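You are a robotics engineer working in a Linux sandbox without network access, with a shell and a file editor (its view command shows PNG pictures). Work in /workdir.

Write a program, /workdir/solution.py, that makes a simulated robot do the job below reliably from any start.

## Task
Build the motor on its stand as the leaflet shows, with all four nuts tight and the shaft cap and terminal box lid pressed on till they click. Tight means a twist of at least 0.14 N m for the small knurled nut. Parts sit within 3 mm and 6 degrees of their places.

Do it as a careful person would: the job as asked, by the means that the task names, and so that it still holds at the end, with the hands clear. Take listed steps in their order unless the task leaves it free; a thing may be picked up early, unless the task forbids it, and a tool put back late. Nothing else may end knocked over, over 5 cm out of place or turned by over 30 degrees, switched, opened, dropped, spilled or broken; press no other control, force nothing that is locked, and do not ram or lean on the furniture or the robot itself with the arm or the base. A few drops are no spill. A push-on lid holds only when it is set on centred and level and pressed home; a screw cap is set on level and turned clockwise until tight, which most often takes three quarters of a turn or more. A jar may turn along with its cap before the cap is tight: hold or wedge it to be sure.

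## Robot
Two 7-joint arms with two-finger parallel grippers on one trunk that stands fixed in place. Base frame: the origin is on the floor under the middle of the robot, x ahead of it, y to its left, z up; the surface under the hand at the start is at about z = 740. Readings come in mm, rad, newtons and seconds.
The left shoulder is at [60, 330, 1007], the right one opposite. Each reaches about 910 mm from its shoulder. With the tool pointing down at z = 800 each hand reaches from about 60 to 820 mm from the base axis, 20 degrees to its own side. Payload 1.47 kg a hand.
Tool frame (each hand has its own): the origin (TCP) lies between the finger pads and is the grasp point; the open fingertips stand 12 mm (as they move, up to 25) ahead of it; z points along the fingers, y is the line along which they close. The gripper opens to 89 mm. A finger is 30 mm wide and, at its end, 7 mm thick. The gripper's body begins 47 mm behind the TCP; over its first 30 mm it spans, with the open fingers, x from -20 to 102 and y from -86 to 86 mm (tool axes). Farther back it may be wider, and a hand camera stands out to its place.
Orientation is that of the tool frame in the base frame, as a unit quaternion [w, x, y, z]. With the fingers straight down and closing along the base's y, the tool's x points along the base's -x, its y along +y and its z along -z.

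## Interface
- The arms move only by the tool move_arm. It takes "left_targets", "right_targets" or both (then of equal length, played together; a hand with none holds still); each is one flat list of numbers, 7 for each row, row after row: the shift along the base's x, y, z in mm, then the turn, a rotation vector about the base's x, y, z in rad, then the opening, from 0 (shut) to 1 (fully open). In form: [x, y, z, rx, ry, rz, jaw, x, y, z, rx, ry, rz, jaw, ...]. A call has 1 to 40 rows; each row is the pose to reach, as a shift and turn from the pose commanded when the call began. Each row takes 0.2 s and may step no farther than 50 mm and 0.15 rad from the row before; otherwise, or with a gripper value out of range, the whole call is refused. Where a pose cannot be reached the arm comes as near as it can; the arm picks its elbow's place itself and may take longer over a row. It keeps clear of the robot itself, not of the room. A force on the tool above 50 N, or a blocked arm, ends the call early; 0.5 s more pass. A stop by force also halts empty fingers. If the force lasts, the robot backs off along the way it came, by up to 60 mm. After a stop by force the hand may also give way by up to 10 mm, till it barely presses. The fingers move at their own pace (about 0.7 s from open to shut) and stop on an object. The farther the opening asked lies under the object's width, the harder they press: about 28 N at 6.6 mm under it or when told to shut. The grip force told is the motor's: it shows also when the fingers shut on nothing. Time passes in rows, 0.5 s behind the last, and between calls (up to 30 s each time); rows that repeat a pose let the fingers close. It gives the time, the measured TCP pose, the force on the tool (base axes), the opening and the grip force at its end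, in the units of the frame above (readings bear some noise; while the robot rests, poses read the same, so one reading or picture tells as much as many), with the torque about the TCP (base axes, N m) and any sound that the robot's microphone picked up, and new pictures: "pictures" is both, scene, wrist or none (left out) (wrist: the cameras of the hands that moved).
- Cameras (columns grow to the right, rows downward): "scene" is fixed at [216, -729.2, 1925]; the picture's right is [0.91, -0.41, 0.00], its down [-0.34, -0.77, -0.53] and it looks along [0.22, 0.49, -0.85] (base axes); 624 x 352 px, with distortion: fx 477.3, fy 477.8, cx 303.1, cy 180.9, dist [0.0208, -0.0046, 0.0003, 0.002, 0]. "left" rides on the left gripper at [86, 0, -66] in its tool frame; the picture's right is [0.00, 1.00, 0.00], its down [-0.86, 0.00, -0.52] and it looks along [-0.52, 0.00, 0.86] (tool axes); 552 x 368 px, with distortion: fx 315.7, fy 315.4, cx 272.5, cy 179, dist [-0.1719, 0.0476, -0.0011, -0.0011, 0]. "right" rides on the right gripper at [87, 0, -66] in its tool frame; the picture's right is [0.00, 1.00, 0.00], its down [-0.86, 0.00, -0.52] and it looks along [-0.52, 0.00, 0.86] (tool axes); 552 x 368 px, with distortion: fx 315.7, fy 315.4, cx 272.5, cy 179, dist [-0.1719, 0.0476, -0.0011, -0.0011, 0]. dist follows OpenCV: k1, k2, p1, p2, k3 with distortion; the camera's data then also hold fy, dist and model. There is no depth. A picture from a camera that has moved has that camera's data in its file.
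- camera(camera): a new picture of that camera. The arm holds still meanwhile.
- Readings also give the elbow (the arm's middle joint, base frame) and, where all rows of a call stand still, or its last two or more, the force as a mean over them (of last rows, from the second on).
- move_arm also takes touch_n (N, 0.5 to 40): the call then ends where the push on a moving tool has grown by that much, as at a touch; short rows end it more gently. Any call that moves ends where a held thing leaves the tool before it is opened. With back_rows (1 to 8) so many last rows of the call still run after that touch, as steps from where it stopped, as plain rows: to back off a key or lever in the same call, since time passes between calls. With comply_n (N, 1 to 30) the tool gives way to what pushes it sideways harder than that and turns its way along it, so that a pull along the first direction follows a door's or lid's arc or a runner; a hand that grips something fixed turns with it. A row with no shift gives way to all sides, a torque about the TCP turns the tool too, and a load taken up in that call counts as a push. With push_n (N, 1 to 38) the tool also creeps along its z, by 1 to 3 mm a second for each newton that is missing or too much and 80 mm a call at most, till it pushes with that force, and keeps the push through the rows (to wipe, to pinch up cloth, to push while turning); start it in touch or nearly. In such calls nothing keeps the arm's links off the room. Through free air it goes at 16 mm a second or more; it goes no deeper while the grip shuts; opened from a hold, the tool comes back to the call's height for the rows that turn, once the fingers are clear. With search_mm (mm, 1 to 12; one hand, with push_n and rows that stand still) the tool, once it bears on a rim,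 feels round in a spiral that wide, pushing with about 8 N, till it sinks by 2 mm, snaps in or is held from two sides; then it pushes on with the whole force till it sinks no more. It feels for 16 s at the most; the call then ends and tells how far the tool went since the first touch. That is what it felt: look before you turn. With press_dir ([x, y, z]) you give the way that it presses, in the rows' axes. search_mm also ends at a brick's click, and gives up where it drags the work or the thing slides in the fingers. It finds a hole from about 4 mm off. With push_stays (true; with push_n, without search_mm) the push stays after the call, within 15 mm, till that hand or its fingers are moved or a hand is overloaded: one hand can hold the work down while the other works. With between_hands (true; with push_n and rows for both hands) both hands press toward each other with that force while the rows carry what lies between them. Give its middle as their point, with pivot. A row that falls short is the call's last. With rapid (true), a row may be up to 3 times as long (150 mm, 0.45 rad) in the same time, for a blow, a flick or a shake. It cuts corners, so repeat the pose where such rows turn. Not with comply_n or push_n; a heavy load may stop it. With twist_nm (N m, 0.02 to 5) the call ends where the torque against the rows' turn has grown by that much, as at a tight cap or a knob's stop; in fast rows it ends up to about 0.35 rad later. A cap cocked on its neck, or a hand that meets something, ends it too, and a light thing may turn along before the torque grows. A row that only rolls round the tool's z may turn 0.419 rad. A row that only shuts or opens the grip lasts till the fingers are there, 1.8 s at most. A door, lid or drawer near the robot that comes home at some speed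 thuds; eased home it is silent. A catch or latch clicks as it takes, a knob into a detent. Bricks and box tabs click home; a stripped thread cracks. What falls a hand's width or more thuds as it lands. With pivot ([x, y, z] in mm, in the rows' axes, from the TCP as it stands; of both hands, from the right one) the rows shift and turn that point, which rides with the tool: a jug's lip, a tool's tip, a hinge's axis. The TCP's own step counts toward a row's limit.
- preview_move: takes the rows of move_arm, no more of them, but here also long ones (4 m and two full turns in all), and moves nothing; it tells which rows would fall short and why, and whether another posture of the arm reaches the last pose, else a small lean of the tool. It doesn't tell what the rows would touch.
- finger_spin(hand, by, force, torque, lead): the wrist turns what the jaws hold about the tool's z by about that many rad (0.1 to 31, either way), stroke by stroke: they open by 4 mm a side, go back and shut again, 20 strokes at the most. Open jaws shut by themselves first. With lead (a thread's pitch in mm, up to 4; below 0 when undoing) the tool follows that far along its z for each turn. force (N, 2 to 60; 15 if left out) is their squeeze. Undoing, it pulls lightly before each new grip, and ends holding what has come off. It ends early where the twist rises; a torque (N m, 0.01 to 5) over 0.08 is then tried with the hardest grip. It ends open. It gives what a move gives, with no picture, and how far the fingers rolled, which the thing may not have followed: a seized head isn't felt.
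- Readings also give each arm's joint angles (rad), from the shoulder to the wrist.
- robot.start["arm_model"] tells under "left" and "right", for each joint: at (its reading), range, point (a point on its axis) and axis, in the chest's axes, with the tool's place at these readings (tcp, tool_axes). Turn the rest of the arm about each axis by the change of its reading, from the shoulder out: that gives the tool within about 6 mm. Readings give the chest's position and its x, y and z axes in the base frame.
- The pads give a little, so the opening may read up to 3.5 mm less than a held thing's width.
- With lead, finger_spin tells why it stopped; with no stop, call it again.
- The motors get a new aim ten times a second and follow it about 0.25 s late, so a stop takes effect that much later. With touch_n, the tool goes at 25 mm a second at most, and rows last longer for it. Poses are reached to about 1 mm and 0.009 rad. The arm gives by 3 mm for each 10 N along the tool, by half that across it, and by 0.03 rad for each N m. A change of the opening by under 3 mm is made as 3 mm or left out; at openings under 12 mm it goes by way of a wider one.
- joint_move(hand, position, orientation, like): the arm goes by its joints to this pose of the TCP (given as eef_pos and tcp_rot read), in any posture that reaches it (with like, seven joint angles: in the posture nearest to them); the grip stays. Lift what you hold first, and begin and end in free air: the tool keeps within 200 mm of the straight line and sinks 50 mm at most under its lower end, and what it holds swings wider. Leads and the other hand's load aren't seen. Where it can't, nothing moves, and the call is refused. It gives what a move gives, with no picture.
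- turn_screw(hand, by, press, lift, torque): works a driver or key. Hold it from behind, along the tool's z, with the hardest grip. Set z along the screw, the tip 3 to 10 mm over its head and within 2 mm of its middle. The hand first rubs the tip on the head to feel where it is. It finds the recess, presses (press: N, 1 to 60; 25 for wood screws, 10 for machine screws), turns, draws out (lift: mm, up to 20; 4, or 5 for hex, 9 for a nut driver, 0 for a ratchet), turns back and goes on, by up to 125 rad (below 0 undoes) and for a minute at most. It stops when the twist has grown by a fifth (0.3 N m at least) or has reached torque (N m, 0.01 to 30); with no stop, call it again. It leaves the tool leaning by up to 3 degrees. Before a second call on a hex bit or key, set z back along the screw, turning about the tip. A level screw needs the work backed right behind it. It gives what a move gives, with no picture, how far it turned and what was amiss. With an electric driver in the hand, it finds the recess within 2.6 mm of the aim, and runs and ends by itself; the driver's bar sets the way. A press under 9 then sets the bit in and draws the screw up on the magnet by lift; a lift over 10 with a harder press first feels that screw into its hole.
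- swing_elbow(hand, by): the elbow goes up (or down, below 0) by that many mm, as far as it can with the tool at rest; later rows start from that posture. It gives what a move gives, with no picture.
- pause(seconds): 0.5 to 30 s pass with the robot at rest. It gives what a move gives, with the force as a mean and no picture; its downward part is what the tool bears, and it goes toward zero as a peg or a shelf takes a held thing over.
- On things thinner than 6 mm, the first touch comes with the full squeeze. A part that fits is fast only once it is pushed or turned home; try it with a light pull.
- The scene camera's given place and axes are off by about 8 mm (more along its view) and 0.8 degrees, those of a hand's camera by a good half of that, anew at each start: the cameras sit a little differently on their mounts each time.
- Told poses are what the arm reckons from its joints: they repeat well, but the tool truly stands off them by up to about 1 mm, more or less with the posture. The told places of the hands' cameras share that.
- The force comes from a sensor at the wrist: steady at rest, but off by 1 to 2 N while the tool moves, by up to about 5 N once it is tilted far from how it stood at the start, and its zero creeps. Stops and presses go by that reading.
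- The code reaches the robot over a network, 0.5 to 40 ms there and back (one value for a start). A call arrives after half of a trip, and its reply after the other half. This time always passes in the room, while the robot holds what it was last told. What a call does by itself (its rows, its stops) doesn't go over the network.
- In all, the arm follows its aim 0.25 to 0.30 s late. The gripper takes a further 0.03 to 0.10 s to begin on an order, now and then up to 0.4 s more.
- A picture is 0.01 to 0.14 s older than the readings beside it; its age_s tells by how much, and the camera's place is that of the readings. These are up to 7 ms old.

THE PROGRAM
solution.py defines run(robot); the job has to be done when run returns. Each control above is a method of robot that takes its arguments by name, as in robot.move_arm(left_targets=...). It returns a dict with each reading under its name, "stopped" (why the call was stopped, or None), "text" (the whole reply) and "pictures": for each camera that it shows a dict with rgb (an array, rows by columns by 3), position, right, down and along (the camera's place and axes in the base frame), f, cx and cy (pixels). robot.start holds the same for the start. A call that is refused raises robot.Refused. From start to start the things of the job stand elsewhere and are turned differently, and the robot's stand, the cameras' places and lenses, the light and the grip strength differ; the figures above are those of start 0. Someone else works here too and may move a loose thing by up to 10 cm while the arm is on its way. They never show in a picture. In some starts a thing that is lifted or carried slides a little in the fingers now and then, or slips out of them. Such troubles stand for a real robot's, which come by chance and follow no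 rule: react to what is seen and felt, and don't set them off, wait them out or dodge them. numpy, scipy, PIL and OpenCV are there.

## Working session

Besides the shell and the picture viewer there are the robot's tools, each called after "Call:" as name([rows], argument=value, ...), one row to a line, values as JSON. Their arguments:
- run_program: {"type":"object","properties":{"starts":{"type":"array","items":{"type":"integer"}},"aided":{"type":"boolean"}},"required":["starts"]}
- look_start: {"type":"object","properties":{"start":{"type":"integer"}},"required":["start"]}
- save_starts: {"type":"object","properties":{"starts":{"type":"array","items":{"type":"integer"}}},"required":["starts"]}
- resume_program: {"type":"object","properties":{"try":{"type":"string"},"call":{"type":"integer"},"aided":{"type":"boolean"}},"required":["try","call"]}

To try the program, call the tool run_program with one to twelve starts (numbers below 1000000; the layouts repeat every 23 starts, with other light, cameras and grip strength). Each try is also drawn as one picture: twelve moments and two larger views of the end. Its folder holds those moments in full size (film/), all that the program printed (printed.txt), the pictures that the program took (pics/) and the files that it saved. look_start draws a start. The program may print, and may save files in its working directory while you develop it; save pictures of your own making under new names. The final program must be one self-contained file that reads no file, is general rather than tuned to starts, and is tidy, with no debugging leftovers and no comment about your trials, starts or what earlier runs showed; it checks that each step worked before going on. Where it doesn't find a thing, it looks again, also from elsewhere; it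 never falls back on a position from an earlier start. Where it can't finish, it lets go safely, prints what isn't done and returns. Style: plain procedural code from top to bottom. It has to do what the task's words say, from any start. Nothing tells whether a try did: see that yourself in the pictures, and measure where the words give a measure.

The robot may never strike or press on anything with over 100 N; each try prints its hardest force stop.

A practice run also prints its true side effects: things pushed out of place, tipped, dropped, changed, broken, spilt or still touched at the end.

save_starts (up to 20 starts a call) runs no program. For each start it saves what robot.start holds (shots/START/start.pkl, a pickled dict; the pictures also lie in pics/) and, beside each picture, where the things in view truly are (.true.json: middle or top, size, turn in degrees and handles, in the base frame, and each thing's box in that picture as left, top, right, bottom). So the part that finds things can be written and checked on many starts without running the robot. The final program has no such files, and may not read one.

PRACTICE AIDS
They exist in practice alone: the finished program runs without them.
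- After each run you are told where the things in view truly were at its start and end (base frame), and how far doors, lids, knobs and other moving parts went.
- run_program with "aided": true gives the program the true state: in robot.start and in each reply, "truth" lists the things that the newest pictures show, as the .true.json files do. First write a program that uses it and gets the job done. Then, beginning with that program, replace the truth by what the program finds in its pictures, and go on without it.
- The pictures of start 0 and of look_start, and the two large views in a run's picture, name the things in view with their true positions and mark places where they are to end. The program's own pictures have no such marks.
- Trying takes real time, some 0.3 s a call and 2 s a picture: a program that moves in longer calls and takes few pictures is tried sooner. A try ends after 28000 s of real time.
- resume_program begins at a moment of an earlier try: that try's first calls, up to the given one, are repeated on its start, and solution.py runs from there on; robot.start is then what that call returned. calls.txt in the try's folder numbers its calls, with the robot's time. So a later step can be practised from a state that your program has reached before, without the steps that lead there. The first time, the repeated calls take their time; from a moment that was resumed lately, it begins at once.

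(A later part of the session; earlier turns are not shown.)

```bash
cd /workdir; cat src/30_motion.py src/40_vision.py
```

```text
# ---------------------------------------------------------------- moving the hands

FULL_GAP = 88.8
REACH = 636.0
OVERHEAD = 215.0
STROKE = 296.0
SIDE = {"left": 1, "right": -1}
PARKED = {name: (400.0, 420.0 * side, 1060.0) for name, side in SIDE.items()}
CAMERA_PLACE = np.array([86.45, 0.0, -66.3])
CAMERA_AXES = Rotation.from_matrix([[0, -0.856, -0.517], [1, 0, 0], [0, -0.517, 0.856]]).as_matrix()

state = {}
hands = {}


class Trouble(Exception):
    """A step didn't work out."""


def tip_reach(gap):
    """How far the fingertips stand ahead of the TCP: they swing on 55 mm links."""
    return np.sqrt(55.0 ** 2 - (gap / 2 - 9.0) ** 2) - 30.0


def shoulder(name):
    return np.array([60.0, 330.0 * SIDE[name], 1007.0])


def bearing(name, place):
    return heading(place - shoulder(name))


def wrist_yaw(name, place, yaw):
    """The same heading, counted so that the arm's last joint stays in its range."""
    middle = bearing(name, place) + 184 * SIDE[name]
    return middle + wrap(yaw - middle)


def stretch(name, place, yaw, pitch):
    """How far from the shoulder this pose puts the wrist."""
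    along = tool_axes(yaw, pitch)[:, 2]
    way = place - 247 * along - shoulder(name)
    return np.linalg.norm(way - 76 * unit(way - (way @ along) * along))


def strain(name, place, yaw, pitch):
    """0 for a pose that the arm takes with ease; grows as it is too far, too far across, or too much turned."""
    turned = abs(yaw - bearing(name, place) - 184 * SIDE[name])
    return (max(0, stretch(name, place, yaw, pitch) - REACH) + max(0, -SIDE[name] * place[1] - 240)
            + max(0, turned - 162) / 3)


def within_reach(name, place, yaw, pitch):
    """The place, drawn in toward the shoulder as far as the arm's reach asks."""
    inward = unit((shoulder(name) - place) * (1, 1, 0))
    for _ in range(3):
        place = place + inward * max(0, stretch(name, place, yaw, pitch) - REACH - 4)
    return place


def read(reply):
    """Takes over a reply's readings. The told aim is kept unless the hand has left it."""
    state["fast"] |= "snap" in reply["text"] or "click" in reply["text"]
    for name, hand in hands.items():
        if name + "_eef_pos" not in reply:
            continue
        w, x, y, z = reply[name + "_tcp_rot"]
        hand["R"] = Rotation.from_quat([x, y, z, w]).as_matrix()
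        hand["told"] = np.array(reply[name + "_eef_pos"], float)
        hand["p"] = hand["told"] + hand["offset"]
        hand["gap"] = reply[name + "_finger_gap"]
        hand["force"] = np.array(reply[name + "_force"], float)
        hand["joints"] = np.array(reply[name + "_joint angles"], float)
        if np.linalg.norm(turn_vector(hand["R"] @ hand["aim"].T)) > 0.014:
            hand["aim"] = hand["R"]
            rough = bearing(name, hand["p"]) + SIDE[name] * (180 + np.degrees(hand["joints"][6]))
            hand["yaw"] = rough + wrap(heading(-hand["R"][:, 0]) - rough)
            hand["pitch"] = np.degrees(np.arcsin(-hand["R"][2, 0]))
    return reply


def call(control, **arguments):
    robot = state["robot"]
    try:
        return read(getattr(robot, control)(**arguments))
    except robot.Refused as refusal:
        read(robot.pause(seconds=0.5))
        raise Trouble("a move was refused: %s" % refusal)


def move(name, way=(), gap=None, step=40.0, rest=0, **options):
    """Moves through the poses (place, yaw, pitch) of way; rest rows stand still at the end."""
    hand = hands[name]
    if gap is not None:
        hand["jaw"] = float(np.clip(gap / FULL_GAP, 0, 1))
    poses, last = [], np.r_[hand["p"], hand["yaw"], hand["pitch"]]
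    for place, yaw, pitch in way:
        goal = np.r_[hand["p"] + np.round(place - hand["p"]), yaw, pitch]
        count = max(np.linalg.norm((goal - last)[:3]) / step, np.linalg.norm((goal - last)[3:]) / 7.5, 1)
        poses += list(np.linspace(last, goal, int(np.ceil(count)) + 1)[1:])
        last = goal
    poses += [last] * (rest if way else max(rest, 1))
    origin = hand["p"]
    while poses:
        count = max(1, sum(abs(pose[3] - hand["yaw"]) + abs(pose[4] - hand["pitch"]) < 170 for pose in poses[:40]))
        batch, poses = poses[:count], poses[count:]
        rows, aim = [], hand["aim"]
        for pose in batch:
            swing = turn_vector(tool_axes(*pose[3:]) @ aim.T) * bool(way)
            aim = turn(unit(swing) * min(np.linalg.norm(swing), 0.145)) @ aim
            rows.append(np.r_[pose[:3] - origin, turn_vector(aim @ hand["aim"].T), hand["jaw"]])
        origin = batch[-1][:3]
        hand.update(yaw=batch[-1][3], pitch=batch[-1][4], aim=aim)
        reply = call("move_arm", **{name + "_targets": np.concatenate(rows).tolist()}, **options)
        if reply["stopped"] or np.linalg.norm(hand["p"] - origin) > 25:
            break
    return reply


def shift(name, by, **options):
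    hand = hands[name]
    return move(name, [(hand["p"] + by, hand["yaw"], hand["pitch"])], **options)


def roll(name, angle, before=None, after=None, **options):
    """Turns the hand about its own axis, with the fingers set to a gap before and after."""
    hand = hands[name]
    rows = []
    if before is not None:
        hand["jaw"] = before / FULL_GAP
        rows.append([0.0] * 6 + [hand["jaw"]])
    for part in np.linspace(0, angle, int(np.ceil(abs(angle) / 23.5)) + 1)[1:]:
        rows.append([0.0] * 3 + turn_vector(rz(part)).tolist() + [hand["jaw"]])
    if after is not None:
        hand["jaw"] = after / FULL_GAP
        rows.append(rows[-1][:6] + [hand["jaw"]])
    hand.update(yaw=hand["yaw"] + angle, aim=rz(angle) @ hand["aim"])
    return call("move_arm", **{name + "_targets": sum(rows, [])}, **options)


def held_pose(name):
    hand = hands[name]
    return compose((hand["p"], hand["R"]), hand["held"])


def check_hold(name, reply):
    """Notices a part that has left the fingers."""
    hand = hands[name]
    if hand["held"] and ("left the" in (reply["stopped"] or "") or reply[name + "_gripper_force"] < 1.5
                         or hand["gap"] < PARTS[hand["kind"]].width - 5):
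        release(name)
        raise Trouble("the %s slipped out of the fingers" % hand["kind"])


def release(name):
    """Notes where the held part has left the hand."""
    state["released"] = name, held_pose(name)[0]
    hands[name]["held"] = None


def route(name, place, yaw, pitch, pace):
    """Poses on the way to a pose, over all that stands between: high for an empty hand, low for a full one."""
    hand = hands[name]
    start = np.array([hand["yaw"] - bearing(name, hand["p"]), hand["pitch"]])
    swing = (yaw - bearing(name, place), pitch) - start
    if apart(hand["p"], place) < 16 and np.linalg.norm(swing) < 12:
        return []
    places, risk = carrying_way(name, place) if hand["held"] else (np.linspace(hand["p"], place, 200), np.ones(200))
    turned = np.r_[0, np.cumsum(risk[1:] ** -2)] / np.sum(risk[1:] ** -2)
    rows = np.maximum(apart(places[1:], places[:-1]) / pace, np.diff(turned) * np.linalg.norm(swing) / 6.5)
    rows = np.r_[0, np.cumsum(rows)]
    poses = resample(np.c_[places, start + turned[:, None] * swing], rows, int(rows[-1]) + 2)
    poses[:, 3] += [bearing(name, pose[:3]) for pose in poses]
    if hand["held"]:
        heights = ndimage.maximum_filter1d(carrying_heights(name, poses), 3)
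        poses[:, 2] = np.minimum(np.maximum.accumulate(heights), np.maximum.accumulate(heights[::-1])[::-1])
    else:
        poses[:, 2] = np.maximum(poses[:, 2], TABLE + OVERHEAD)
    return [(within_reach(name, pose[:3], *pose[3:]), *pose[3:]) for pose in poses]


def travel(name, place, yaw, pitch, gap=None, within=8.0):
    pace = 25.0 if hands[name]["held"] else 44.0
    reply = move(name, route(name, place, yaw, pitch, pace) + [(place, yaw, pitch)], gap, step=pace + 3, rest=1)
    check_hold(name, reply)
    if np.linalg.norm(hands[name]["p"] - place) + abs(hands[name]["yaw"] - yaw) > within:
        raise Trouble("the %s hand didn't get to where it was sent" % name)


def settle(name, place, yaw, pitch):
    """Corrects the hand's pose until it is as near as the arm's steps allow, or something is in the way."""
    hand = hands[name]
    force = hand["force"]
    for _ in range(4):
        check_hold(name, move(name, [(place, yaw, pitch)], step=20, rest=1))
        if abs(place - hand["p"])[:2].max() < 0.55 or np.linalg.norm(hand["force"] - force) > 5:
            break


def rise(name, by):
    hand = hands[name]
    place = within_reach(name, hand["p"] + (0, 0, by), hand["yaw"], hand["pitch"])
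    check_hold(name, move(name, [(place, hand["yaw"], hand["pitch"])], step=15, rest=1))


def unwind(name):
    """Brings an arm, with its hand high up, to its side and back to its easy posture."""
    x, y, z, w = Rotation.from_matrix(tool_axes(50.0 * SIDE[name], 0)).as_quat()
    with suppress(Trouble):
        call("joint_move", hand=name, position=list(PARKED[name]), orientation=[w, x, y, z],
             like=[0.25, -0.3, 0, 2.1, 0, 1.3, -2.5])


def park(name):
    hand, place = hands[name], np.array(PARKED[name])
    if np.linalg.norm(hand["p"] - place) > 15:
        turned = np.clip(hand["yaw"] - bearing(name, hand["p"]), -320, 320)
        travel(name, place, bearing(name, place) + turned, 0, within=np.inf)


def make_room(name):
    """Parks the other hand, and unwinds an arm whose joints have crept toward their ends."""
    for other, hand in hands.items():
        wound = abs(hand["joints"][[0, 2, 4]]).max() > 1.9 and not hand["held"]
        if other != name or wound:
            park(other)
        if wound:
            unwind(other)


# ---------------------------------------------------------------- pictures and model fitting

def make_view(picture, name):
    """A picture with its camera; a hand camera's view also holds the pose of the tool."""
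    axes = Rotation.from_matrix(np.transpose([picture[key] for key in ("right", "down", "along")])).as_matrix()
    view = dict(name=name, told=(np.array(picture["position"], float), axes), rgb=picture["rgb"],
                image=cv2.GaussianBlur(picture["rgb"].astype(np.float32), (0, 0), 0.6),
                lens=np.array([picture["f"], picture.get("fy", picture["f"]), picture["cx"], picture["cy"]]),
                dist=np.array(picture.get("dist", np.zeros(5)), float))
    if name in hands:
        hand = hands[name]
        view.update(tool=compose(view["told"], invert((CAMERA_PLACE, CAMERA_AXES))), gap=hand["gap"])
        hand["offset"] = view["tool"][0] - hand["told"]
        hand["p"] = view["tool"][0]
    return view


def snap(name):
    return make_view(state["robot"].camera(camera=name)["pictures"][name], name)


def camera_of(view):
    if view["name"] not in hands:
        return view["told"]
    return compose(view["told"], hands[view["name"]]["mount"])


def project(view, points):
    """Pixels of points; those out of sight get far-off pixels."""
    place, axes = camera_of(view)
    c = (points - place) @ axes
    depth = np.maximum(c[..., 2], 1e-3)
    x, y = c[..., 0] / depth, c[..., 1] / depth
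    r = np.minimum(x * x + y * y, 2.0)
    k1, k2, p1, p2, k3 = view["dist"]
    g = 1 + r * (k1 + r * (k2 + r * k3))
    xy = np.stack([x * g + 2 * p1 * x * y + p2 * (r + 2 * x * x), y * g + p1 * (r + 2 * y * y) + 2 * p2 * x * y], -1)
    return np.clip(xy * view["lens"][:2] + view["lens"][2:], -3000, 3000)


def in_picture(view, pixels, border=3):
    height, width = view["rgb"].shape[:2]
    return ((pixels >= border) & (pixels < (width - border - 1, height - border - 1))).all(-1)


def sample(image, pixels):
    grid = pixels.reshape(len(pixels), -1, 2).astype(np.float32)
    found = cv2.remap(image, grid, None, cv2.INTER_LINEAR, borderMode=cv2.BORDER_REPLICATE)
    return found.reshape(pixels.shape[:-1] + image.shape[2:])


def finger_model(gap, margin=0.0):
    tip, inner = tip_reach(gap), gap / 2 - margin
    solids = []
    for width, low, high in ((7, -70, tip), (15, -70, tip - 17), (32, -70, tip - 38)):
        for a, b in ((inner, inner + width + 2 * margin), (-inner - width - 2 * margin, -inner)):
            solids.append(box(-16 - margin, 16 + margin, a, b, low, high + margin, ""))
    return solids


def edges_in(view, model, pose, others=()):
    """The model's edge points that the view shows, with their pixels and picture normals."""
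    eye = camera_of(view)[0]
    points, tangents = outline(model, (eye - pose[0]) @ pose[1])
    points, tangents = points_at(pose, points), tangents @ pose[1].T
    pixels = project(view, points)
    shown = in_picture(view, pixels) & ~hidden(model, pose, points, eye)
    for other, other_pose in others:
        shown &= ~hidden(other, other_pose, points, eye)
    if "tool" in view:
        shown &= ~hidden(finger_model(view["gap"], 1.2), view["tool"], points, eye)
    along = unit(project(view, points[shown] + 0.1 * tangents[shown]) - pixels[shown])
    return points[shown], pixels[shown], along[:, ::-1] * (1, -1)


def edge_scores(view, model, pose, tries, blur, others=(), most=300):
    """How well a model meets the view's edges at each of a stack of poses near pose."""
    points, _, normals = edges_in(view, model, pose, others)
    if len(points) < 12:
        return np.zeros(len(tries[0]))
    if view.get("blur") != blur:
        view.update(blur=blur, slopes=np.gradient(cv2.GaussianBlur(view["image"], (0, 0), blur), axis=(1, 0)))
    every, scores = len(points) // most + 1, []
    points, normals = points_at(invert(pose), points[::every]), normals[::every]
    for some in zip(*(np.array_split(stack, len(stack) // 500 + 1) for stack in tries)):
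        pixels = project(view, points_at(some, points))
        change = np.linalg.norm(sum(sample(view["slopes"][k], pixels) * normals[:, k, None] for k in (0, 1)), axis=2)
        scores.append((change / (change + 4)).mean(1))
    return np.concatenate(scores)


def search(view, model, pose, moves, frame=np.eye(3), pivot=0.0, others=(), blur=1.0):
    """Tries shifts and turns of a model; gives the pose that meets most edges."""
    places, axes = varied(pose, moves, pivot, frame)
    scores = edge_scores(view, model, pose, (places, axes), blur, others)
    return (places[scores.argmax()], axes[scores.argmax()]) if scores.any() else pose


def edge_profiles(view, pixels, normals, reach):
    """Colour change along each normal, in half pixels from -reach to reach."""
    steps = np.arange(-reach - 0.5, reach + 0.51, 0.5)
    line = pixels[:, None] + normals[:, None] * steps[:, None]
    side = 0.8 * (normals[:, ::-1] * (1, -1))[:, None]
    colours = (sample(view["image"], line + side) + sample(view["image"], line - side)) / 2
    return steps[1:-1], np.linalg.norm(colours[:, 2:] - colours[:, :-2], axis=2)


def match_edges(view, points, pixels, normals, reach):
    """For each edge point: how far off the picture's edge lies, its weight, and pixels per mm."""
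    steps, change = edge_profiles(view, pixels, normals, reach + 0.5)
    peak = (change[:, 1:-1] >= change[:, :-2]) & (change[:, 1:-1] > change[:, 2:])
    merit = np.sqrt(change[:, 1:-1]) * peak * np.exp(-(steps[1:-1] / reach) ** 2)
    best, row = merit.argmax(1) + 1, np.arange(len(points))
    a, b, c = change[row, best - 1], change[row, best], change[row, best + 1]
    off = steps[best] + np.clip(0.25 * (a - c) / np.minimum(a - 2 * b + c, -1e-6), -0.25, 0.25)
    weight = np.clip((b - 2.5) / 10, 0, 1) * (merit.max(1) > 0)
    slope = np.stack([((project(view, points + 0.1 * e) - pixels) * normals).sum(1) * 10 for e in np.eye(3)], 1)
    return off, weight, slope


def robust_step(jacobian, off, weight, reach, drift):
    """Least squares with outliers weighted down; each unknown has a prior of 1 about -drift."""
    step = np.zeros(jacobian.shape[1])
    for _ in range(8):
        w = weight / (1 + ((off - jacobian @ step) / (reach / 4)) ** 2)
        step = np.linalg.solve(jacobian.T @ (jacobian * w[:, None]) + 2 * np.eye(len(step)),
                               jacobian.T @ (w * off) - 2 * drift)
    return step


def fit(views, model, pose, spread, others=(), frame=np.eye(3), pivot=0.0, reaches=(4, 3, 2, 2, 1.5)):
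    """Moves a model onto the edges in the views. spread: how far it may be off, in mm along and
    degrees about the axes of frame. Gives the pose and the share of its edges that were found."""
    spread = np.r_[spread[:3], np.radians(spread[3:])]
    drift, share = np.zeros(6), 0.0
    for reach in reaches:
        centre = pose[0] + pivot * pose[1][:, 2]
        rows = []
        for view in views:
            points, pixels, normals = edges_in(view, model, pose, others)
            if len(points):
                off, weight, slope = match_edges(view, points, pixels, normals, reach)
                rows.append(np.c_[slope @ frame, np.cross(points - centre, slope) @ frame, off, weight])
        if sum(map(len, rows)) < 12:
            return pose, 0.0
        rows = np.vstack(rows)
        step = robust_step(rows[:, :6] * spread, rows[:, 6], rows[:, 7], reach, drift)
        drift += step
        share = np.mean(rows[:, 7] * (abs(rows[:, 6] - rows[:, :6] @ (step * spread)) < 0.8))
        R = turn(frame @ (step * spread)[3:])
        pose = centre + R @ (pose[0] - centre) + frame @ (step * spread)[:3], R @ pose[1]
    return pose, share


def calibrate(name, views, stand, stand_spread):
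    """Fits how a hand's camera sits on its mount, and the stand's pose with it."""
    hand = hands[name]
    spread = np.r_[5, 5, 5, np.radians([0.6, 0.6, 0.6]), stand_spread, stand_spread, 0.05, np.radians(stand_spread / 2)]
    drift = np.r_[hand["mount"][0], turn_vector(hand["mount"][1]), 0, 0, 0, 0] / spread
    for reach in (20, 12, 6, 4, 3, 3, 2, 2, 1.5):
        rows = []
        for view in views:
            eye, axes = camera_of(view)
            points, pixels, normals = edges_in(view, MODEL["stand"], stand)
            if len(points) < 12:
                continue
            off, weight, slope = match_edges(view, points, pixels, normals, min(reach, 4))
            if reach > 4:
                steps, few = np.linspace(-reach, reach, 13), np.linspace(-reach, reach, 3)
                moves = grid(steps, steps, 0.6 * few, [0], [0], few / 7)
                seen = compose(search(view, MODEL["stand"], stand, moves, axes, 55, blur=reach / 8), invert(stand))
                off = ((project(view, points_at(seen, points)) - pixels) * normals).sum(1)
                weight = np.ones(len(off))
            rows.append(np.c_[-slope @ view["told"][1], -np.cross(points - eye, slope) @ axes, slope,
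                              np.cross(points - stand[0], slope)[:, 2], off, weight])
        rows = np.vstack(rows)
        step = robust_step(rows[:, :10] * spread, rows[:, 10], rows[:, 11], reach, drift)
        drift += step
        step *= spread
        hand["mount"] = hand["mount"][0] + step[:3], hand["mount"][1] @ turn(step[3:6])
        stand = stand[0] + step[6:9], turn([0, 0, step[9]]) @ stand[1]
    return stand, np.mean(rows[:, 11] * (abs(rows[:, 10]) < 0.8))
```

```bash
cd /workdir; cat src/50_finding.py
```

```text
# ---------------------------------------------------------------- finding things by their colours

# Ranges of log red/green, log blue/green and log green, each less that of the table.
COLOURS = {
    "table": ((-0.14, 0.12), (-0.11, 0.11), (-9, 9)),
    "blue": ((-0.5, 0.12), (0.17, 0.7), (-9, 9)),
    "red": ((0.58, 9), (-0.25, 0.14), (-9, 9)),
    "brass": ((0.2, 0.58), (-9, -0.27), (-9, 9)),
    "wood": ((0.36, 0.6), (-0.42, -0.15), (-9, 9)),
    "dark": ((0.14, 0.38), (-0.06, 0.18), (-9, 0.2)),
    "white": ((0.17, 0.36), (-0.08, 0.1), (0.15, 9)),
    "grey": ((0.16, 0.36), (-0.06, 0.16), (-9, 9)),
    "steel": ((0.0, 0.38), (-0.04, 0.34), (-9, 0.2)),
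    "shade": ((-9, 9), (-9, 9), (-9, -0.25)),
}
METALS = ("brass", "grey", "steel")

# How a part shows from above: rings (colour, height over its foot, radii), and the radius where the table shows.
LOOKS = {
    "stator": ([("red", 42, 26, 33), ("no red", 42, 0, 18)], 54),
    "shield": ([("blue", 25, 10, 38)], 54),
    "rotor": ([("grey", 67, 9, 19), ("wood", 41, 30, 38)], 58),
    "fan": ([("white", 6, 0, 36)], 41),
    "washer": ([("steel", 2, 10.5, 13.5), ("wood", -8, 17, 23)], 40),
    "lid": ([("dark", 15.5, 0, 20)], 33),
    "bearing": ([("red", 9, 8.5, 12), ("no red", 9, 0, 4.5)], 16),
    "capacitor": ([("white", 55, 0, 13), ("blue", 41, 14, 17)], 17),
    "nut": ([("brass", 21, 4.5, 9)], 12),
    "cap": ([("red", 15, 0, 7)], 11),
    "seal": ([("dark", 8, 6, 9.5)], 12),
    "spacer": ([("brass", 8, 6, 8), ("shade", 8, 0, 3)], 10),
}


def colour_map(view, colour):
    """How well each pixel has this colour, from 0 to 1."""
    if colour.startswith("no "):
        return 1 - colour_map(view, colour[3:])
    if colour not in view:
        red, green, blue = cv2.split(np.log(cv2.GaussianBlur(view["image"], (0, 0), 0.6) + 12))
        tones = np.dstack([red - green, blue - green, green])
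        hand = hands[view["name"]]
        if "table tone" not in hand:
            hand["table tone"] = np.median(tones[(red - green < -0.15) & (blue - green < 0.15)], axis=0)
        low, high = np.transpose(COLOURS[colour]) + hand["table tone"]
        inside = np.minimum(tones - low, high - tones) / (0.06, 0.06, 0.2)
        glare = (view["image"][..., :2].min(2) > 235) & (colour in METALS)
        view[colour] = np.clip(0.5 + inside.min(2), 0.8 * glare, 1).astype(np.float32)
    return view[colour]


def open_pixels(view):
    """1 for the pixels in which no finger shows, nor anything that the view is to ignore."""
    mask = np.ones(view["rgb"].shape[:2], np.float32)
    fingers = [grid(size[0:2], size[2:4], (-35, size[5])) for _, _, size in finger_model(view["gap"], 3.0)]
    for corners in [points_at(view["tool"], finger) for finger in fingers] + view.get("ignore", []):
        cv2.fillConvexPoly(mask, cv2.convexHull(project(view, corners).astype(np.int32)), 0)
    return mask


def seen_at(view, image, points):
    """An image's values at points in the room, and whether the view shows each point."""
    pixels = project(view, points)
    return sample(image, pixels), in_picture(view, pixels) * sample(open_pixels(view), pixels)


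def plan_points(centre, half_sizes, step):
    """A level grid of points about centre, as rows by columns by 3."""
    x, y = (np.arange(-half, half + 0.1, step) for half in half_sizes)
    return (grid(x, y, [0]) + (centre[0], centre[1], TABLE)).reshape(len(x), len(y), 3)


def plan_of(views, colour, points):
    """How well the points have this colour, as a mean over the views; steep and near ones count more."""
    total, weights = 0.0, 1e-9
    for view in views:
        value, shown = seen_at(view, colour_map(view, colour), points)
        ray = camera_of(view)[0] - points
        weight = shown * 1e4 * ray[..., 2] ** 4 / np.sum(ray * ray, axis=-1) ** 3
        total, weights = total + weight * value, weights + weight
    return total / weights


def seen_free(views, points, margin=1):
    """How surely points lie in free air: some view shows the bare table behind them."""
    free = 0.0
    for view in views:
        table = cv2.erode(colour_map(view, "table"), np.ones((2 * margin + 1,) * 2, np.uint8))
        value, shown = seen_at(view, table, points)
        free = np.maximum(free, value * shown)
    return free


def mean_under(plan, mask):
    return cv2.filter2D(plan.astype(np.float32), -1, mask.astype(np.float32) / mask.sum())


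def radii(size, step):
    """A square of cells, each with its distance from the middle."""
    return apart(plan_points((0, 0), [step * np.ceil(size / step)] * 2, step), 0)


def peaks_of(score, points, least, cells):
    """(score, point) for each best place within so many cells, the best first."""
    peaks = (score > least) & (score == ndimage.maximum_filter(score, int(cells)))
    return sorted(zip(score[peaks], points[peaks]), key=lambda peak: -peak[0])


def find_stand(views):
    """The stand's rough pose and how well it shows: a blue plate with a dark box and cup on it."""
    points = plan_points((570, 0), (380, 380), 4.0)
    blue = plan_of(views, "blue", points + (0, 0, 55))
    around = plan_points((0, 0), (132, 132), 4.0)
    best = 0.0, None
    for yaw in range(0, 360, 4):
        x, y, _ = np.moveaxis(around @ rz(yaw), -1, 0)
        plate, rim = (abs(x - 5) < 99) & (abs(y) < 46), (abs(x - 5) < 115) & (abs(y) < 62)
        dark = (abs(x - BOX_X) < 23) & (abs(y) < 23) | (np.hypot(x - CUP_X, y) < 18)
        score = mean_under(blue, plate & ~dark) - mean_under(blue, rim & ~plate) / 2 - mean_under(blue, dark) / 3
        if score.max() > best[0]:
            best = score.max(), upright(*points.reshape(-1, 3)[score.argmax()], yaw)
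    return best


def spots_of(views, kind, points, free):
    """The places among a level grid of points at which the views show such a part: (score, foot), best first.
    free tells at which of the points the bare table shows."""
    rings, clear = LOOKS[kind]
    step = points[0, 1, 1] - points[0, 0, 1]
    radius = radii(clear + 6, step)
    feet = points + (0, 0, SUPPORT.get(kind, (None, 0))[1])
    _, height, inner, outer = rings[0]
    score = mean_under(1 - seen_free(views, feet + (0, 0, height / 2)), (radius >= inner) & (radius <= outer))
    score *= mean_under(free, (radius > clear + 1) & (radius < clear + 6))
    for colour, height, inner, outer in rings:
        score *= mean_under(plan_of(views, colour, feet + (0, 0, height)), (radius >= inner) & (radius <= outer))
    return peaks_of(score, feet, 0.05, 2 * clear / step)


def tilt_of(pose):
    """0 for a part on its foot, 90 on its side, 180 on its head."""
    return 90 * round(lean_of(pose[1]) / 90)


def leans(kind, pose):
    """Whether a part lies in none of its usual ways."""
    return all(abs(lean_of(pose[1]) - tilt) > 8 for tilt in PARTS[kind].tilts)


def girth(kind):
    return max(size[3] for _, _, size in MODEL[kind])


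def middle_of(kind, pose):
    return pose[0] + pose[1][:, 2] * PARTS[kind].height / 2


def spot_under(kind, pose):
    """The point of the surface under a part's middle."""
    return np.r_[middle_of(kind, pose)[:2], rim_of(MODEL[kind], pose)[:, 2].min()]


def top_of(kind, pose):
    return rim_of(MODEL[kind], pose)[:, 2].max()


def resting(kind, spot, tilt, yaw, spin=0):
    """The pose of a part that rests on spot, with its top tilted toward yaw."""
    axes = rz(yaw) @ turn([0, np.radians(tilt), 0]) @ rz(spin)
    return spot - spot_under(kind, (np.zeros(3), axes)), axes


def laid_on(kind, spot, axes):
    """The resting pose on spot that is nearest to these axes."""
    tilt = tilt_of((spot, axes))
    return resting(kind, spot, tilt, heading(axes[:, 2 if tilt == 90 else 0]))


def on_support(kind, pose):
    return kind in SUPPORT and abs(pose[0][2] - TABLE - SUPPORT[kind][1]) < 0.5 and lean_of(pose[1]) < 1


def loose_model(kind, pose):
    """A loose part's model, with its support if it is on one."""
    if on_support(kind, pose):
        return MODEL[kind] + MODEL[SUPPORT[kind][0]]
    return with_all_edges(MODEL[kind]) if tilt_of(pose) else MODEL[kind]


def colour_share(view, kind, pose):
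    """How well the view has the colour of a part's top at this pose (or at each of a stack), from 0 to 1."""
    colour, height, inner, outer = LOOKS[kind][0][0]
    angles = np.linspace(0, 2 * np.pi, 48)
    ring = np.c_[np.cos(angles), np.sin(angles), 0 * angles] * (0.3 * inner + 0.7 * outer)
    ring[:, 2] = height - min(3, height / 2) * (pose[1][..., 2, 2].mean() < 0.7)
    value, shown = seen_at(view, colour_map(view, colour), points_at(pose, ring))
    return (value * shown).sum(-1) / np.maximum(shown.sum(-1), 10)


def slide_to_fit(view, model, pose, within, turns, pivot):
    """Fits a model that may be shifted on its level by up to within mm, and if it turns, by 15 degrees."""
    scale = view["lens"][0] / np.linalg.norm(camera_of(view)[0] - pose[0])
    for size, angle in ((within, 15), (within / 5, 3)):
        steps, yaws = np.linspace(-size, size, 15), np.linspace(-angle, angle, 7) if turns else [0]
        moves = grid(steps, steps, [0], [0], [0], yaws)
        pose = search(view, model, pose, moves, pivot=pivot, blur=max(0.7, scale * size / 14))
    return fit([view], model, pose, (2, 2, 0, 0, 0, 2 * turns), pivot=pivot, reaches=(3, 2, 1.5))


def locate(view, kind, pose, within, any_yaw=False):
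    """Fits a loose part up to within mm from pose. Gives its pose and how well it fits, from 0 to 1."""
    on_rest = kind == "washer" and on_support(kind, pose)
    period = 90 if kind in SQUARE else 180 if on_rest else 0
    turns, pivot = bool(period) or tilt_of(pose) == 90, PARTS[kind].height / 2
    results = []
    for yaw in range(0, period if period and any_yaw else 1, 30):
        found, share = slide_to_fit(view, loose_model(kind, pose), (pose[0], rz(yaw) @ pose[1]), within, turns, pivot)
        if on_rest:
            found = slide_to_fit(view, MODEL[kind], found, 7, False, pivot)[0]
        results.append((found, share * (0.3 + 0.7 * colour_share(view, kind, found))))
    return max(results, key=lambda result: result[1])


def identify(view, kind, spot, within, expected=None):
    """Fits a part near spot in each way that it can rest; the expected pose has a head start."""
    poses = [resting(kind, spot, tilt, yaw) for tilt in PARTS[kind].tilts
             for yaw in range(0, 360 if tilt == 90 else 1, 30)]
    best = max((locate(view, kind, pose, within, True) for pose in poses), key=lambda result: result[1])
    if expected:
        usual = locate(view, kind, expected, within)
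        if usual[1] > best[1] - 0.06:
            return usual
    return best


def leaning_poses(views, kind, spot):
    """The likeliest poses of a part near spot that may lean any way, narrowed down from coarse to fine."""
    model, pivot, tilts = with_all_edges(MODEL[kind]), PARTS[kind].height / 2, PARTS[kind].tilts
    size, dice = max(girth(kind), pivot), np.random.default_rng(0)
    poses = [resting(kind, spot + (0, 0, size / 2), tilt, yaw, spin) for tilt in range(0, max(90, *tilts) + 1, 30)
             for yaw in np.linspace(0, 360, round(12 * np.sin(np.radians(tilt))) or 1, endpoint=False)
             for spin in range(0, 90 if kind in SQUARE else 1, 30)]
    for reach, angle, blur, keep in ((10 + size / 2, 15, 3, 40), (4 + size / 6, 15, 2, 20), (3, 8, 1.4, 16),
                                     (1.5, 4, 1, 8)):
        moves, finds = np.vstack([np.zeros(6), dice.uniform(-1, 1, (1400, 6)) * np.repeat([reach, angle], 3)]), []
        for pose in poses:
            tries = varied(pose, moves, pivot)
            scores = sum(edge_scores(view, model, pose, tries, blur, most=70) * (0.2 + colour_share(view, kind, tries))
                         for view in views) * ((tries[1][:, 2, 2] > -0.1) | (90 in tilts))
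            finds.append((scores.max(), [stack[scores.argmax()] for stack in tries]))
        poses = [pose for _, pose in sorted(finds, key=lambda find: -find[0])[:keep]]
    return poses


def fit_fallen(views, kind, spot, others):
    """Fits a part near spot in several views, however it rests or leans. Gives its pose and how well it fits."""

    def refined(pose, spread):
        pose, share = fit(views, loose_model(kind, pose), pose, spread, others, pivot=PARTS[kind].height / 2)
        return pose, share * (0.3 + 0.7 * np.mean([colour_share(view, kind, pose) for view in views]))

    fits = [refined(identify(view, kind, spot, 14 + 40 * (kind == "rotor"))[0], (1, 1, 0, 0, 0, 1)) for view in views]
    best = max(fits, key=lambda result: result[1])
    if best[1] < 0.65:
        fits = [refined(pose, (3, 3, 3, 6, 6, 6)) for pose in leaning_poses(views, kind, spot)]
        pose, quality = max(fits, key=lambda result: result[1])
        if quality > 1.25 * best[1]:
            return pose if leans(kind, pose) else laid_on(kind, spot_under(kind, pose), pose[1]), quality
    return best


def best_views(views, kind, foot):
    """The views that show most of a part at this place, and from nearest, first."""
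    points = grid(*[(-PARTS[kind].radius - 8, 0, PARTS[kind].radius + 8)] * 2, [PARTS[kind].height / 2]) + foot

    def merit(view):
        ray = camera_of(view)[0] - foot
        return seen_at(view, view["image"], points)[1].mean() ** 3 * ray[2] / (ray @ ray)

    return sorted(views, key=merit, reverse=True)
```

```bash
cd /workdir; cat src/60_survey.py src/70_planning.py
```

```text
# ---------------------------------------------------------------- looking over the table

CELL = 4.0
WHOLE_TABLE = (540, 0), (360, 580)

# Places beside the stand to look at: ahead and to the hand's side of it, the hand's turn against the arm, its pitch.
SURVEYS = [[(-60, 220, 150, -15), (120, 230, 30, -10), (0, 380, 30, -20)],
           [(-180, 60, 200, -25), (-110, 320, 110, -20), (40, 400, 70, -15), (160, 60, 50, -10), (100, 220, 25, -5)]]


def look_at(name, target, distance, turned, pitch):
    """A view of target from about this distance, turn against the arm and pitch, as far as the arm allows."""
    options = []
    for a, b in grid(range(20, 341, 10), range(-30, 26, 5)):
        yaw = bearing(name, target) + SIDE[name] * a
        place = target - tool_axes(yaw, b) @ (CAMERA_PLACE + CAMERA_AXES[:, 2] * distance)
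        cost = abs(a - turned) + 3 * abs(b - pitch) + 60 * strain(name, place, yaw, b)
        options.append((cost + 20 * max(0, TABLE + OVERHEAD - 10 - place[2]), tuple(place), yaw, b))
    _, place, yaw, pitch = min(options)
    gap = None if hands[name]["held"] else FULL_GAP
    make_room(name)
    travel(name, within_reach(name, np.array(place), yaw, pitch), yaw, pitch, gap, np.inf)
    return snap(name)


def meet_stand(name):
    """Finds the stand, if it isn't known yet, and calibrates this hand's camera on it. Gives the views taken."""
    far = []
    for x, y, least in ((570, 40, 0.58), (690, -60, 0.5), (470, -60, 0.3), (660, 120, 0.3)):
        hands[name]["mount"] = upright(0, 0, 0)
        far.append(look_at(name, np.array([x, y * SIDE[name], TABLE]), 450, 30, -12))
        score, stand = (1.0, state["stand"]) if "stand" in state else find_stand(far)
        if score < least:
            continue
        views = far + [look_at(name, stand[0] + (0, 0, 55), 240, turned, pitch)
                       for turned, pitch in ((30, -10), (100, 0), (180, 0), (260, 0))]
        for half_turn in (0, 180):
            hands[name]["mount"] = upright(0, 0, 0)
            found, share = calibrate(name, views, (stand[0], rz(half_turn) @ stand[1]), 2 if "stand" in state else 10)
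            if share > 0.5:
                state["stand"] = found
                return views
        state.pop("stand", None)
    raise Trouble("the stand wasn't found")


def placed_at(step, z=None):
    return compose(state["stand"], upright(step.x, step.y, step.seat if z is None else z))


def motor():
    """Models and poses of the parts that are built in so far."""
    return [(MODEL[step.kind], placed_at(step)) for step in STEPS[:state["done"]]]


def built_things():
    return motor() + [(MODEL["stand"], state["stand"])]


def loose_things(but=None):
    """Models and poses of the loose parts and the empty supports, but for one part with its own support."""
    things = [(loose_model(part["kind"], part["pose"]), part["pose"]) for part in state["parts"] if part is not but]
    return things + [(model, pose) for model, pose in state["supports"]
                     if not but or np.linalg.norm(pose[0] - but["pose"][0]) > 8]


def cells_at(plan, points):
    """The values of a plan of the table under these points."""
    index = np.clip(np.rint((points - state["cells"][0, 0])[..., :2] / CELL).astype(int), 0, np.subtract(plan.shape, 1))
    return plan[index[..., 0], index[..., 1]]


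def heights_of(things, margin):
    """For each cell of the table's plan, how high these things reach there."""
    cells = state["cells"].reshape(-1, 3)
    heights = np.zeros(len(cells))
    for model, pose in things:
        near = np.flatnonzero(apart(cells, pose[0]) < 150 + margin)
        for solid in model:
            covered = near[hidden([solid], pose, cells[near] - (0, 0, 30), pose[0] + (0, 0, 1e6), -margin)]
            heights[covered] = np.maximum(heights[covered], rim_of([solid], pose)[:, 2].max() - TABLE)
    return heights.reshape(state["cells"].shape[:2])


def pockets(radius):
    """The cells about the stand's cup and terminal box, from which nothing can be taken out."""
    return np.any([apart(state["cells"], placed_at(step)[0]) < radius for step in STEPS[-2:]], axis=0)


def map_table(views):
    """Maps how high all else on the table may reach: up to where some view shows the bare table behind.
    Above a hand's width, only the leaflet is left, and that leans back."""
    cells = state["cells"] = plan_points((560, 0), (440, 640), CELL)
    heights, solid = np.zeros(cells.shape[:2]), np.ones(cells.shape[:2], bool)
    for z in range(0, 280, 20):
        solid &= seen_free(views, cells + (0, 0, z), 0) < 0.4
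        heights[solid] = z + 20
    heights[ndimage.binary_fill_holes(heights_of(loose_things() + built_things(), 14) > 0)] = 0
    heights = ndimage.grey_opening(heights, 3)
    bare = ndimage.binary_opening(heights == 0, iterations=2)
    hull = cv2.convexHull(cv2.findNonZero(bare.astype(np.uint8)))
    table = cv2.fillConvexPoly(np.zeros(bare.shape, np.uint8), hull, 1)
    heights = np.minimum(heights, 90 + 2.5 * CELL * ndimage.distance_transform_edt(heights > 0))
    state.update(bare=bare, others=heights * ndimage.binary_erosion(table, iterations=3))


def is_clear(kind, foot):
    """Whether such a part would fit in here between the things that are known."""
    if (abs((foot - state["stand"][0]) @ state["stand"][1])[:2] < (106, 71)).all():
        return False
    return all(apart(foot, part["pose"][0]) > 0.8 * (PARTS[kind].radius + PARTS[part["kind"]].radius)
               for part in state["parts"])


def note_part(kind, pose):
    state["parts"].append(dict(kind=kind, pose=pose, missed=[]))


def forget_part(part):
    state["parts"] = [other for other in state["parts"] if other is not part]


def missing(kind):
    needed = sum(step.kind == kind for step in STEPS[state["done"]:])
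    return needed - sum(part["kind"] == kind for part in state["parts"])


def add_parts(views, centre, half_sizes):
    """Adds to the known parts those that are missing and stand upright in the views."""
    points = plan_points(centre, half_sizes, 2.0)
    free = seen_free(views, points, 0)
    for kind in filter(missing, LOOKS):
        spots = [spot for spot in spots_of(views, kind, points, free) if is_clear(kind, spot[1])]
        found, least = [], 0.08 if kind == "capacitor" else 0.18
        for score, foot in spots[:missing(kind) + 2]:
            fits = [locate(view, kind, upright(*foot), 14, True) for view in best_views(views, kind, foot)[:3]]
            pose, quality = max(fits, key=lambda result: result[1])
            found.append((score * quality, quality, pose))
        for merit, quality, pose in sorted(found, key=lambda result: -result[0]):
            if missing(kind) and quality > 0.36 and merit > least and is_clear(kind, pose[0]):
                note_part(kind, pose)


def look_around(name, plan):
    return [look_at(name, state["stand"][0] + (x, y * SIDE[name], 0), 400, turned, pitch)
            for x, y, turned, pitch in plan]


def take_stock(views):
    add_parts(views, *WHOLE_TABLE)
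    map_table(views)


def survey():
    """Finds the stand and the parts; where one is missing, looks again from elsewhere."""
    views = []
    for name in hands:
        views += meet_stand(name) + look_around(name, SURVEYS[0])
    take_stock(views)
    if any(map(missing, PARTS)):
        take_stock(views + [view for name in hands for view in look_around(name, SURVEYS[1])])


def stray_spots(views, kind, centre, half_sizes):
    """Spots, on the table or on what stands there, with a part's colour that no known thing explains."""
    colour, size = LOOKS[kind][0][0][0], min(girth(kind), PARTS[kind].radius)
    known = [(loose_model(part["kind"], part["pose"]), part["pose"]) for part in state["parts"]]
    known += [thing for thing in motor() if thing[0] is MODEL[kind]] + state["supports"] * (colour == "brass")
    rims = [rim + 3 * np.sign(rim - rim.mean(0)) for rim in (rim_of(*thing) for thing in known)]
    points = plan_points(centre, half_sizes, 2.0)
    points[..., 2] += cells_at(ndimage.median_filter(heights_of(built_things() + state["supports"], 0), 3), points)
    views, tops = [dict(view, ignore=rims) for view in views], points + (0, 0, min(size * 1.3, PARTS[kind].height))
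    plan, radius = plan_of(views, colour, tops) * plan_of(views, "no table", tops), radii(2 * size, 2.0)
    score = mean_under(plan, radius <= size) - mean_under(plan, (radius > 1.4 * size) & (radius < 2 * size))
    if kind == "washer":
        score += mean_under(plan, radius <= size) - 1.6 * mean_under(plan, radius < 8)
    score *= np.where(points[..., 2] > TABLE, 0.6, 1.0) * ~cells_at(pockets(36), points)
    score *= np.where(cells_at(state["bare"], points), 1.0, 0.4) / (1 + apart(points, (*centre[:2], 0)) / 600)
    return [spot for _, spot in peaks_of(score, points, 0.08, 2 * size)]


def has_moved(views, part):
    """Whether views show a part's place, and none of them the part."""
    top = part["pose"][0] + part["pose"][1][:, 2] * LOOKS[part["kind"]][0][0][1]
    views = [view for view in views if seen_at(view, view["image"], top[None])[1][0] > 0.9]
    return bool(views) and all(colour_share(view, part["kind"], part["pose"]) < 0.6 for view in views)


def is_new(kind, pose):
    """Whether a find is neither a known part, nor inside of one or of the stand, nor a corner of a wooden support."""
    middle, rim = middle_of(kind, pose), rim_of(MODEL[kind], pose)
    known = [middle_of(part["kind"], part["pose"]) for part in state["parts"]]
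    known += [middle_of(step.kind, placed_at(step)) for step in STEPS[:state["done"]] if step.kind == kind]
    solids = built_things() + [(MODEL[part["kind"]], part["pose"]) for part in state["parts"]]
    if LOOKS[kind][0][0][0] == "brass" and cells_at(heights_of(state["supports"], 4), middle) > 0:
        return False
    return (all(np.linalg.norm(middle - other) > 12 for other in known)
            and all(hidden(*solid, rim, rim + 0.01, 1.5).mean() < 0.12 for solid in solids))


def nearer_hand(place):
    return min(hands, key=lambda name: apart(place, shoulder(name)))


def examine(kind, spot):
    """Looks at what may be a fallen part from three sides. Gives its pose and how well it fits."""
    name = nearer_hand(spot)
    views = [look_at(name, spot + (0, 0, girth(kind) / 2), 240, turned, -5) for turned in (40, 140, 240)]
    return fit_fallen(views, kind, spot, built_things())


def review(views, kind, centre, half_sizes, least):
    """Finds anew the parts that have moved, and examines whatever may be a fallen part of this kind."""
    moved = [part for part in state["parts"]
             if apart(part["pose"][0], (*centre[:2], 0)) < 150 and has_moved(views, part)]
    for part in moved:
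        forget_part(part)
    add_parts(views, centre, half_sizes)
    finds = []
    for spot in stray_spots(views, kind, centre, half_sizes)[:4 * (missing(kind) > 0)]:
        pose, quality = examine(kind, spot)
        finds.append((pose, quality * is_new(kind, pose)))
        if finds[-1][1] > 0.55:
            break
    pose, quality = max(finds, key=lambda find: find[1], default=(None, 0))
    if quality > least:
        note_part(kind, pose)
    for part in moved:
        if missing(part["kind"]):
            state["parts"].append(part)


def look_near(kind, place):
    name, target = nearer_hand(place), np.r_[place[:2], TABLE]
    views = [look_at(name, target, 380, turned, pitch) for turned, pitch in ((40, -15), (170, -10))]
    review(views, kind, target, (190, 190), 0.4)


def look_everywhere(kind):
    views = [view for name in hands for plan in SURVEYS for view in look_around(name, plan)]
    review(views, kind, *WHOLE_TABLE, 0.24)


def look_again(kind, spot):
    """After a grasp that failed: finds out where the part is now, and how it lies."""
    look_near(kind, spot)
    for part in state["parts"]:
        if part["kind"] == kind and apart(middle_of(kind, part["pose"]), spot) < 12:
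            part["pose"], quality = examine(kind, spot)
            if quality < 0.24:
                forget_part(part)


# ---------------------------------------------------------------- choosing a hand and its pose

RELAY_COST = 60.0
# The hand slants this far each way with its fingertips on the table: a quarter turn in all.
LEANED_BACK, LEANED_OVER = 30, -60


@lru_cache(maxsize=None)
def hand_points(gap):
    """Points in layers through the fingers, the gripper's body with its camera, and the wrist."""
    side = gap / 2 + 42
    solids = finger_model(gap) + [box(-24, 24, -side, side, 0, -47), box(20, 104, -48, 48, 0, -47)]
    solids += [box(88, 112, -30, 30, 0, -75)]
    solids += [box(-x, x, -y, y, 0, z) for z in (-80, -120, -170, -220) for x, y in ((46, 24), (24, 56))]
    return np.vstack([grid(*[np.linspace(a, b, int((b - a) / 12) + 2) for a, b in (size[0:2], size[2:4])], size[5:])
                      for _, _, size in solids])


def obstacles(things):
    """Two maps of the heights to stay above: with a narrow berth, and with a wide one."""
    heights = np.maximum(state["others"], heights_of(things, 2))
    return [ndimage.maximum_filter(heights + extra * (heights > 0), size) for size, extra in ((3, 4), (9, 12))]


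def crowding(points, maps):
    """How deep points lie in the obstacles."""
    heights = np.maximum(points[:, 2] - TABLE, 0)
    narrow, wide = (np.clip(cells_at(plan, points) - heights, 0, 20).sum() for plan in maps)
    return 12 * np.sqrt(narrow) + np.sqrt(wide)


def carrying_way(name, place):
    """Places along a way that keeps a carried part over the bare table as far as it can, and how bad a fall
    would be at each."""
    hand, cells = hands[name], state["cells"]
    risk = 1.0 + 10 * ((apart(cells, shoulder(name)) > 700) | (SIDE[name] * cells[..., 1] < -240))
    for area, weight, fade in ((heights_of(built_things(), 0) > 0, 7, 15), (pockets(22), 7, 15),
                               (heights_of(loose_things(), 0) > 0, 2, 15), (~state["bare"], 8, 30)):
        room = ndimage.distance_transform_edt(~area) * CELL - girth(hand["kind"])
        risk += weight * np.exp(-np.maximum(room, 0) / fade)
    stops = plan_points((hand["p"] + place) / 2, abs(hand["p"] - place)[:2] / 2 + 170, 36.0).reshape(-1, 3)
    stops = np.vstack([hand["p"], place, stops])
    cost = sum(cells_at(risk, stops[:, None] * t + stops * (1 - t)) for t in np.linspace(0.025, 0.975, 20)) / 20
    cost = cost * apart(stops[:, None], stops) + 30 * (1 - np.eye(len(stops)))
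    corners = stops[[0, *np.unravel_index((cost[0][:, None] + cost + cost[1]).argmin(), cost.shape), 1]]
    places = resample(corners, np.r_[0, np.cumsum(apart(corners[1:], corners[:-1]) + 1e-6)], 200)
    return places, cells_at(risk, places)


def carrying_heights(name, poses):
    """How high the TCP has to be, at each pose of a way, for the hand and its part to pass over everything."""
    hand = hands[name]
    points = np.vstack([hand_points(round(hand["gap"])), rim_of(MODEL[hand["kind"]], hand["held"])])
    built = ndimage.maximum_filter(heights_of(built_things(), 2), 5) + 6
    plan = np.maximum(np.maximum(obstacles(loose_things())[1], built), 26) + TABLE + 8
    heights = []
    for pose in poses:
        turned = points @ tool_axes(*pose[3:]).T
        heights.append((cells_at(plan, turned + pose[:3]) - turned[:, 2]).max())
    heights[0], heights[-1] = max(heights[0], poses[0][2]), max(heights[-1], poses[-1][2])
    return heights


def tool_place(tips, yaw, pitch, gap):
    """Where the TCP is when the fingertips are at this place."""
    return tips - tip_reach(gap) * tool_axes(yaw, pitch)[:, 2]


def awkward(name, tips, yaw, pitch, gap, lift, maps):
    """How bad it is to go down to this pose from lift above it."""
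    place = tool_place(tips, yaw, pitch, gap)
    points = hand_points(gap) @ tool_axes(yaw, pitch).T + place
    wrist = place - 247 * tool_axes(yaw, pitch)[:, 2]
    cramped = max(0, 230 - apart(wrist, shoulder(name))) + max(0, 240 - wrist[0]) if abs(pitch) > 20 else 0
    return 8 * strain(name, place + (0, 0, lift), yaw, pitch) + crowding(points, maps) + cramped


def turning(name, place, yaw):
    """A small cost for turning the wrist from where it is."""
    hand = hands[name]
    return abs(yaw - bearing(name, place) - hand["yaw"] + bearing(name, hand["p"])) / 30


def way_in(name, step, pitch, maps):
    """How awkward it is for this hand to set the step's part in, and its best yaw for that."""
    part = PARTS[step.kind]
    low = step.seat + 6 * (step.kind == "nut")
    tips = placed_at(step, low + part.tips)[0]
    yaws = [wrist_yaw(name, tips, heading(state["stand"][1][:, 0]) + yaw) for yaw in step.yaws]
    yaws = yaws or [bearing(name, tips) + 184 * SIDE[name] + STROKE / 2]
    return min((awkward(name, tips, yaw, pitch, part.width + 7, step.hover - low, maps) + turning(name, tips, yaw), yaw)
               for yaw in yaws)


def open_gap(kind):
    return min(PARTS[kind].width + 10, FULL_GAP)


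def grip_tips(kind, pose, yaw, pitch):
    """Where the fingertips go to take a loose part. Slanted, they hold it nearer to their lower corner."""
    size, axes = PARTS[kind], tool_axes(yaw, pitch)
    tips = pose[0] + (pose[1][:, 2] * size.waist + 5 * axes[:, 2] if tilt_of(pose) else pose[1][:, 2] * size.tips)
    if on_support(kind, pose):
        return tips
    slope = abs(axes[2, 0])
    lowest = spot_under(kind, pose)[2] + 15 * slope + (-1.5 if kind == "washer" else 0.8)
    if slope > 0.05:
        tips = tips + axes[:, 0] * np.sign(axes[2, 0]) * np.clip((lowest - tips[2]) / slope, 0, 9)
    return np.r_[tips[:2], max(tips[2], lowest)]


def level_of(axes):
    """The pitch at which a part is upright that has these axes in the tool's frame."""
    return np.degrees(np.arctan2(-axes[0, 2], -axes[2, 2]))


def leaning_cost(kind, pose, yaw, pitch):
    """How badly a grip suits a leaning part: the fingers should lie along its axis and close square on it."""
    axes = tool_axes(yaw, pitch).T @ pose[1]
    square = abs(axes[1, :2]).max() if kind in SQUARE else np.hypot(*axes[1, :2])
    level = level_of(axes)
    return 1.5 * abs(level) + 250 * np.arccos(min(square, 1)) + 100 * (not LEANED_OVER <= level <= LEANED_BACK)


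def grips_for(kind, pose):
    """The yaws and pitches that suit a part, each with the cost of its slant. A fallen part is taken
    so slanted that a quarter turn of the hand rights it, or else straight, to be laid elsewhere first."""
    if leans(kind, pose):
        grips = grid(heading(pose[1][:, 2]) + np.arange(0, 360, 10), range(LEANED_OVER, LEANED_BACK + 1, 10))
        return [(yaw, pitch, leaning_cost(kind, pose, yaw, pitch)) for yaw, pitch in grips]
    if tilt_of(pose) == 180:
        return [(yaw, pitch, 100 * (pitch == 0)) for yaw in ANY for pitch in (LEANED_OVER, LEANED_BACK, 0)]
    if tilt_of(pose) == 90:
        top = heading(pose[1][:, 2])
        grips = [(top, LEANED_OVER, 0), (top + 180, LEANED_BACK, 30)]
        return grips if kind == "rotor" else grips + [(top, 0, 100), (top + 180, 0, 100)]
    yaws, pitches = QUARTERS if kind in SQUARE else ANY, range(-20, 21, 5)
    if kind == "washer":
        yaws, pitches = ((80, 90, 100, 260, 270, 280), pitches) if on_support(kind, pose) else (ANY, (-8, 8))
    return [(heading(pose[1][:, 0]) + yaw, pitch, 1.5 * abs(pitch)) for yaw in yaws for pitch in pitches]


def grasp_cost(name, kind, pose, yaw, pitch, maps):
    tips = grip_tips(kind, pose, yaw, pitch)
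    distance = np.linalg.norm(tips - shoulder(name))
    return awkward(name, tips, yaw, pitch, open_gap(kind), 55, maps) + turning(name, tips, yaw) + distance / 50


def plan_grasp(part, step):
    """The hand, yaw and pitch to take a part with, and whether that hand can set it in so."""
    kind, pose = part["kind"], part["pose"]
    at_stand, at_part = obstacles(loose_things(part)), obstacles(loose_things(part) + built_things())
    relay = {"rotor": np.inf, "washer": 5 * RELAY_COST}.get(kind, RELAY_COST)
    relay += min(way_in(name, step, 0, at_stand)[0] for name in hands)
    options = []
    for name in hands:
        setting = {}
        for yaw, pitch, slant in grips_for(kind, pose):
            level = round(level_of(tool_axes(yaw, pitch).T @ pose[1]))
            if level not in setting:
                fits = abs(level) <= PARTS[kind].pitch and (kind in SUPPORT or lean_of(pose[1]) < 1)
                setting[level] = way_in(name, step, level, at_stand)[0] if fits else np.inf
            yaw = wrist_yaw(name, pose[0], yaw)
            missed = sum(abs(wrap(yaw - a, 180)) < 25 and abs(pitch - b) < 15 for a, b in part["missed"])
            cost = grasp_cost(name, kind, pose, yaw, pitch, at_part) + slant + 50 * missed ** 2
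            options.append((cost + min(setting[level], relay), name, yaw, pitch, setting[level] <= relay))
    return min(options)[1:]


def free_spots(name, step, maps):
    """(cost, spot) for spots on the table that this hand reaches, and the hand that is to set the part in."""
    at_stand = obstacles(loose_things())
    setter = min(hands, key=lambda other: way_in(other, step, 0, at_stand)[0] - 20 * (other == name))
    cells = state["cells"]
    room = ndimage.distance_transform_edt((maps[0] == 0) & state["bare"]) * CELL - PARTS[step.kind].radius
    cost = 400 / np.clip(room, 0.1, 70) + apart(cells, hands[name]["p"]) / 150
    for other in (name, setter):
        cost += np.maximum(abs(apart(cells, shoulder(other)) - 490) - 170, 0)
        cost += np.maximum(-SIDE[other] * cells[..., 1] - 220, 0)
    return [(-score, spot) for score, spot in peaks_of(-cost, cells, -np.inf, 15)[:6]]


def plan_set_down(name, step, pitch):
    """The pose in which to put the held part aside, so that it can be taken again, and the hand's yaw for that."""
    kind, held = step.kind, hands[name]["held"]
    maps = obstacles(loose_things() + built_things())
    if kind == "rotor":
        spots = [(0, pose[0]) for model, pose in state["supports"] if model is MODEL["rotor holder"]][-1:]
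    else:
        spots = free_spots(name, step, maps)
    options = []
    for cost, spot in spots:
        for yaw in (wrist_yaw(name, spot, yaw) for yaw in ANY):
            axes = tool_axes(yaw, pitch)
            pose = laid_on(kind, spot, axes @ held[1])
            tips = pose[0] - axes @ held[0] + tip_reach(PARTS[kind].width) * axes[:, 2]
            total = cost + awkward(name, tips, yaw, pitch, open_gap(kind), 55, maps) + turning(name, spot, yaw)
            if tilt_of(pose) == 90:
                total += min(grasp_cost(name, kind, pose, wrist_yaw(name, spot, a), b, maps) + slant
                             for a, b, slant in grips_for(kind, pose)[:2])
            options.append((total, yaw, pose))
    if not options:
        raise Trouble("there is no place to put the %s down" % kind)
    _, yaw, pose = min(options, key=lambda option: option[0])
    return pose, yaw
```

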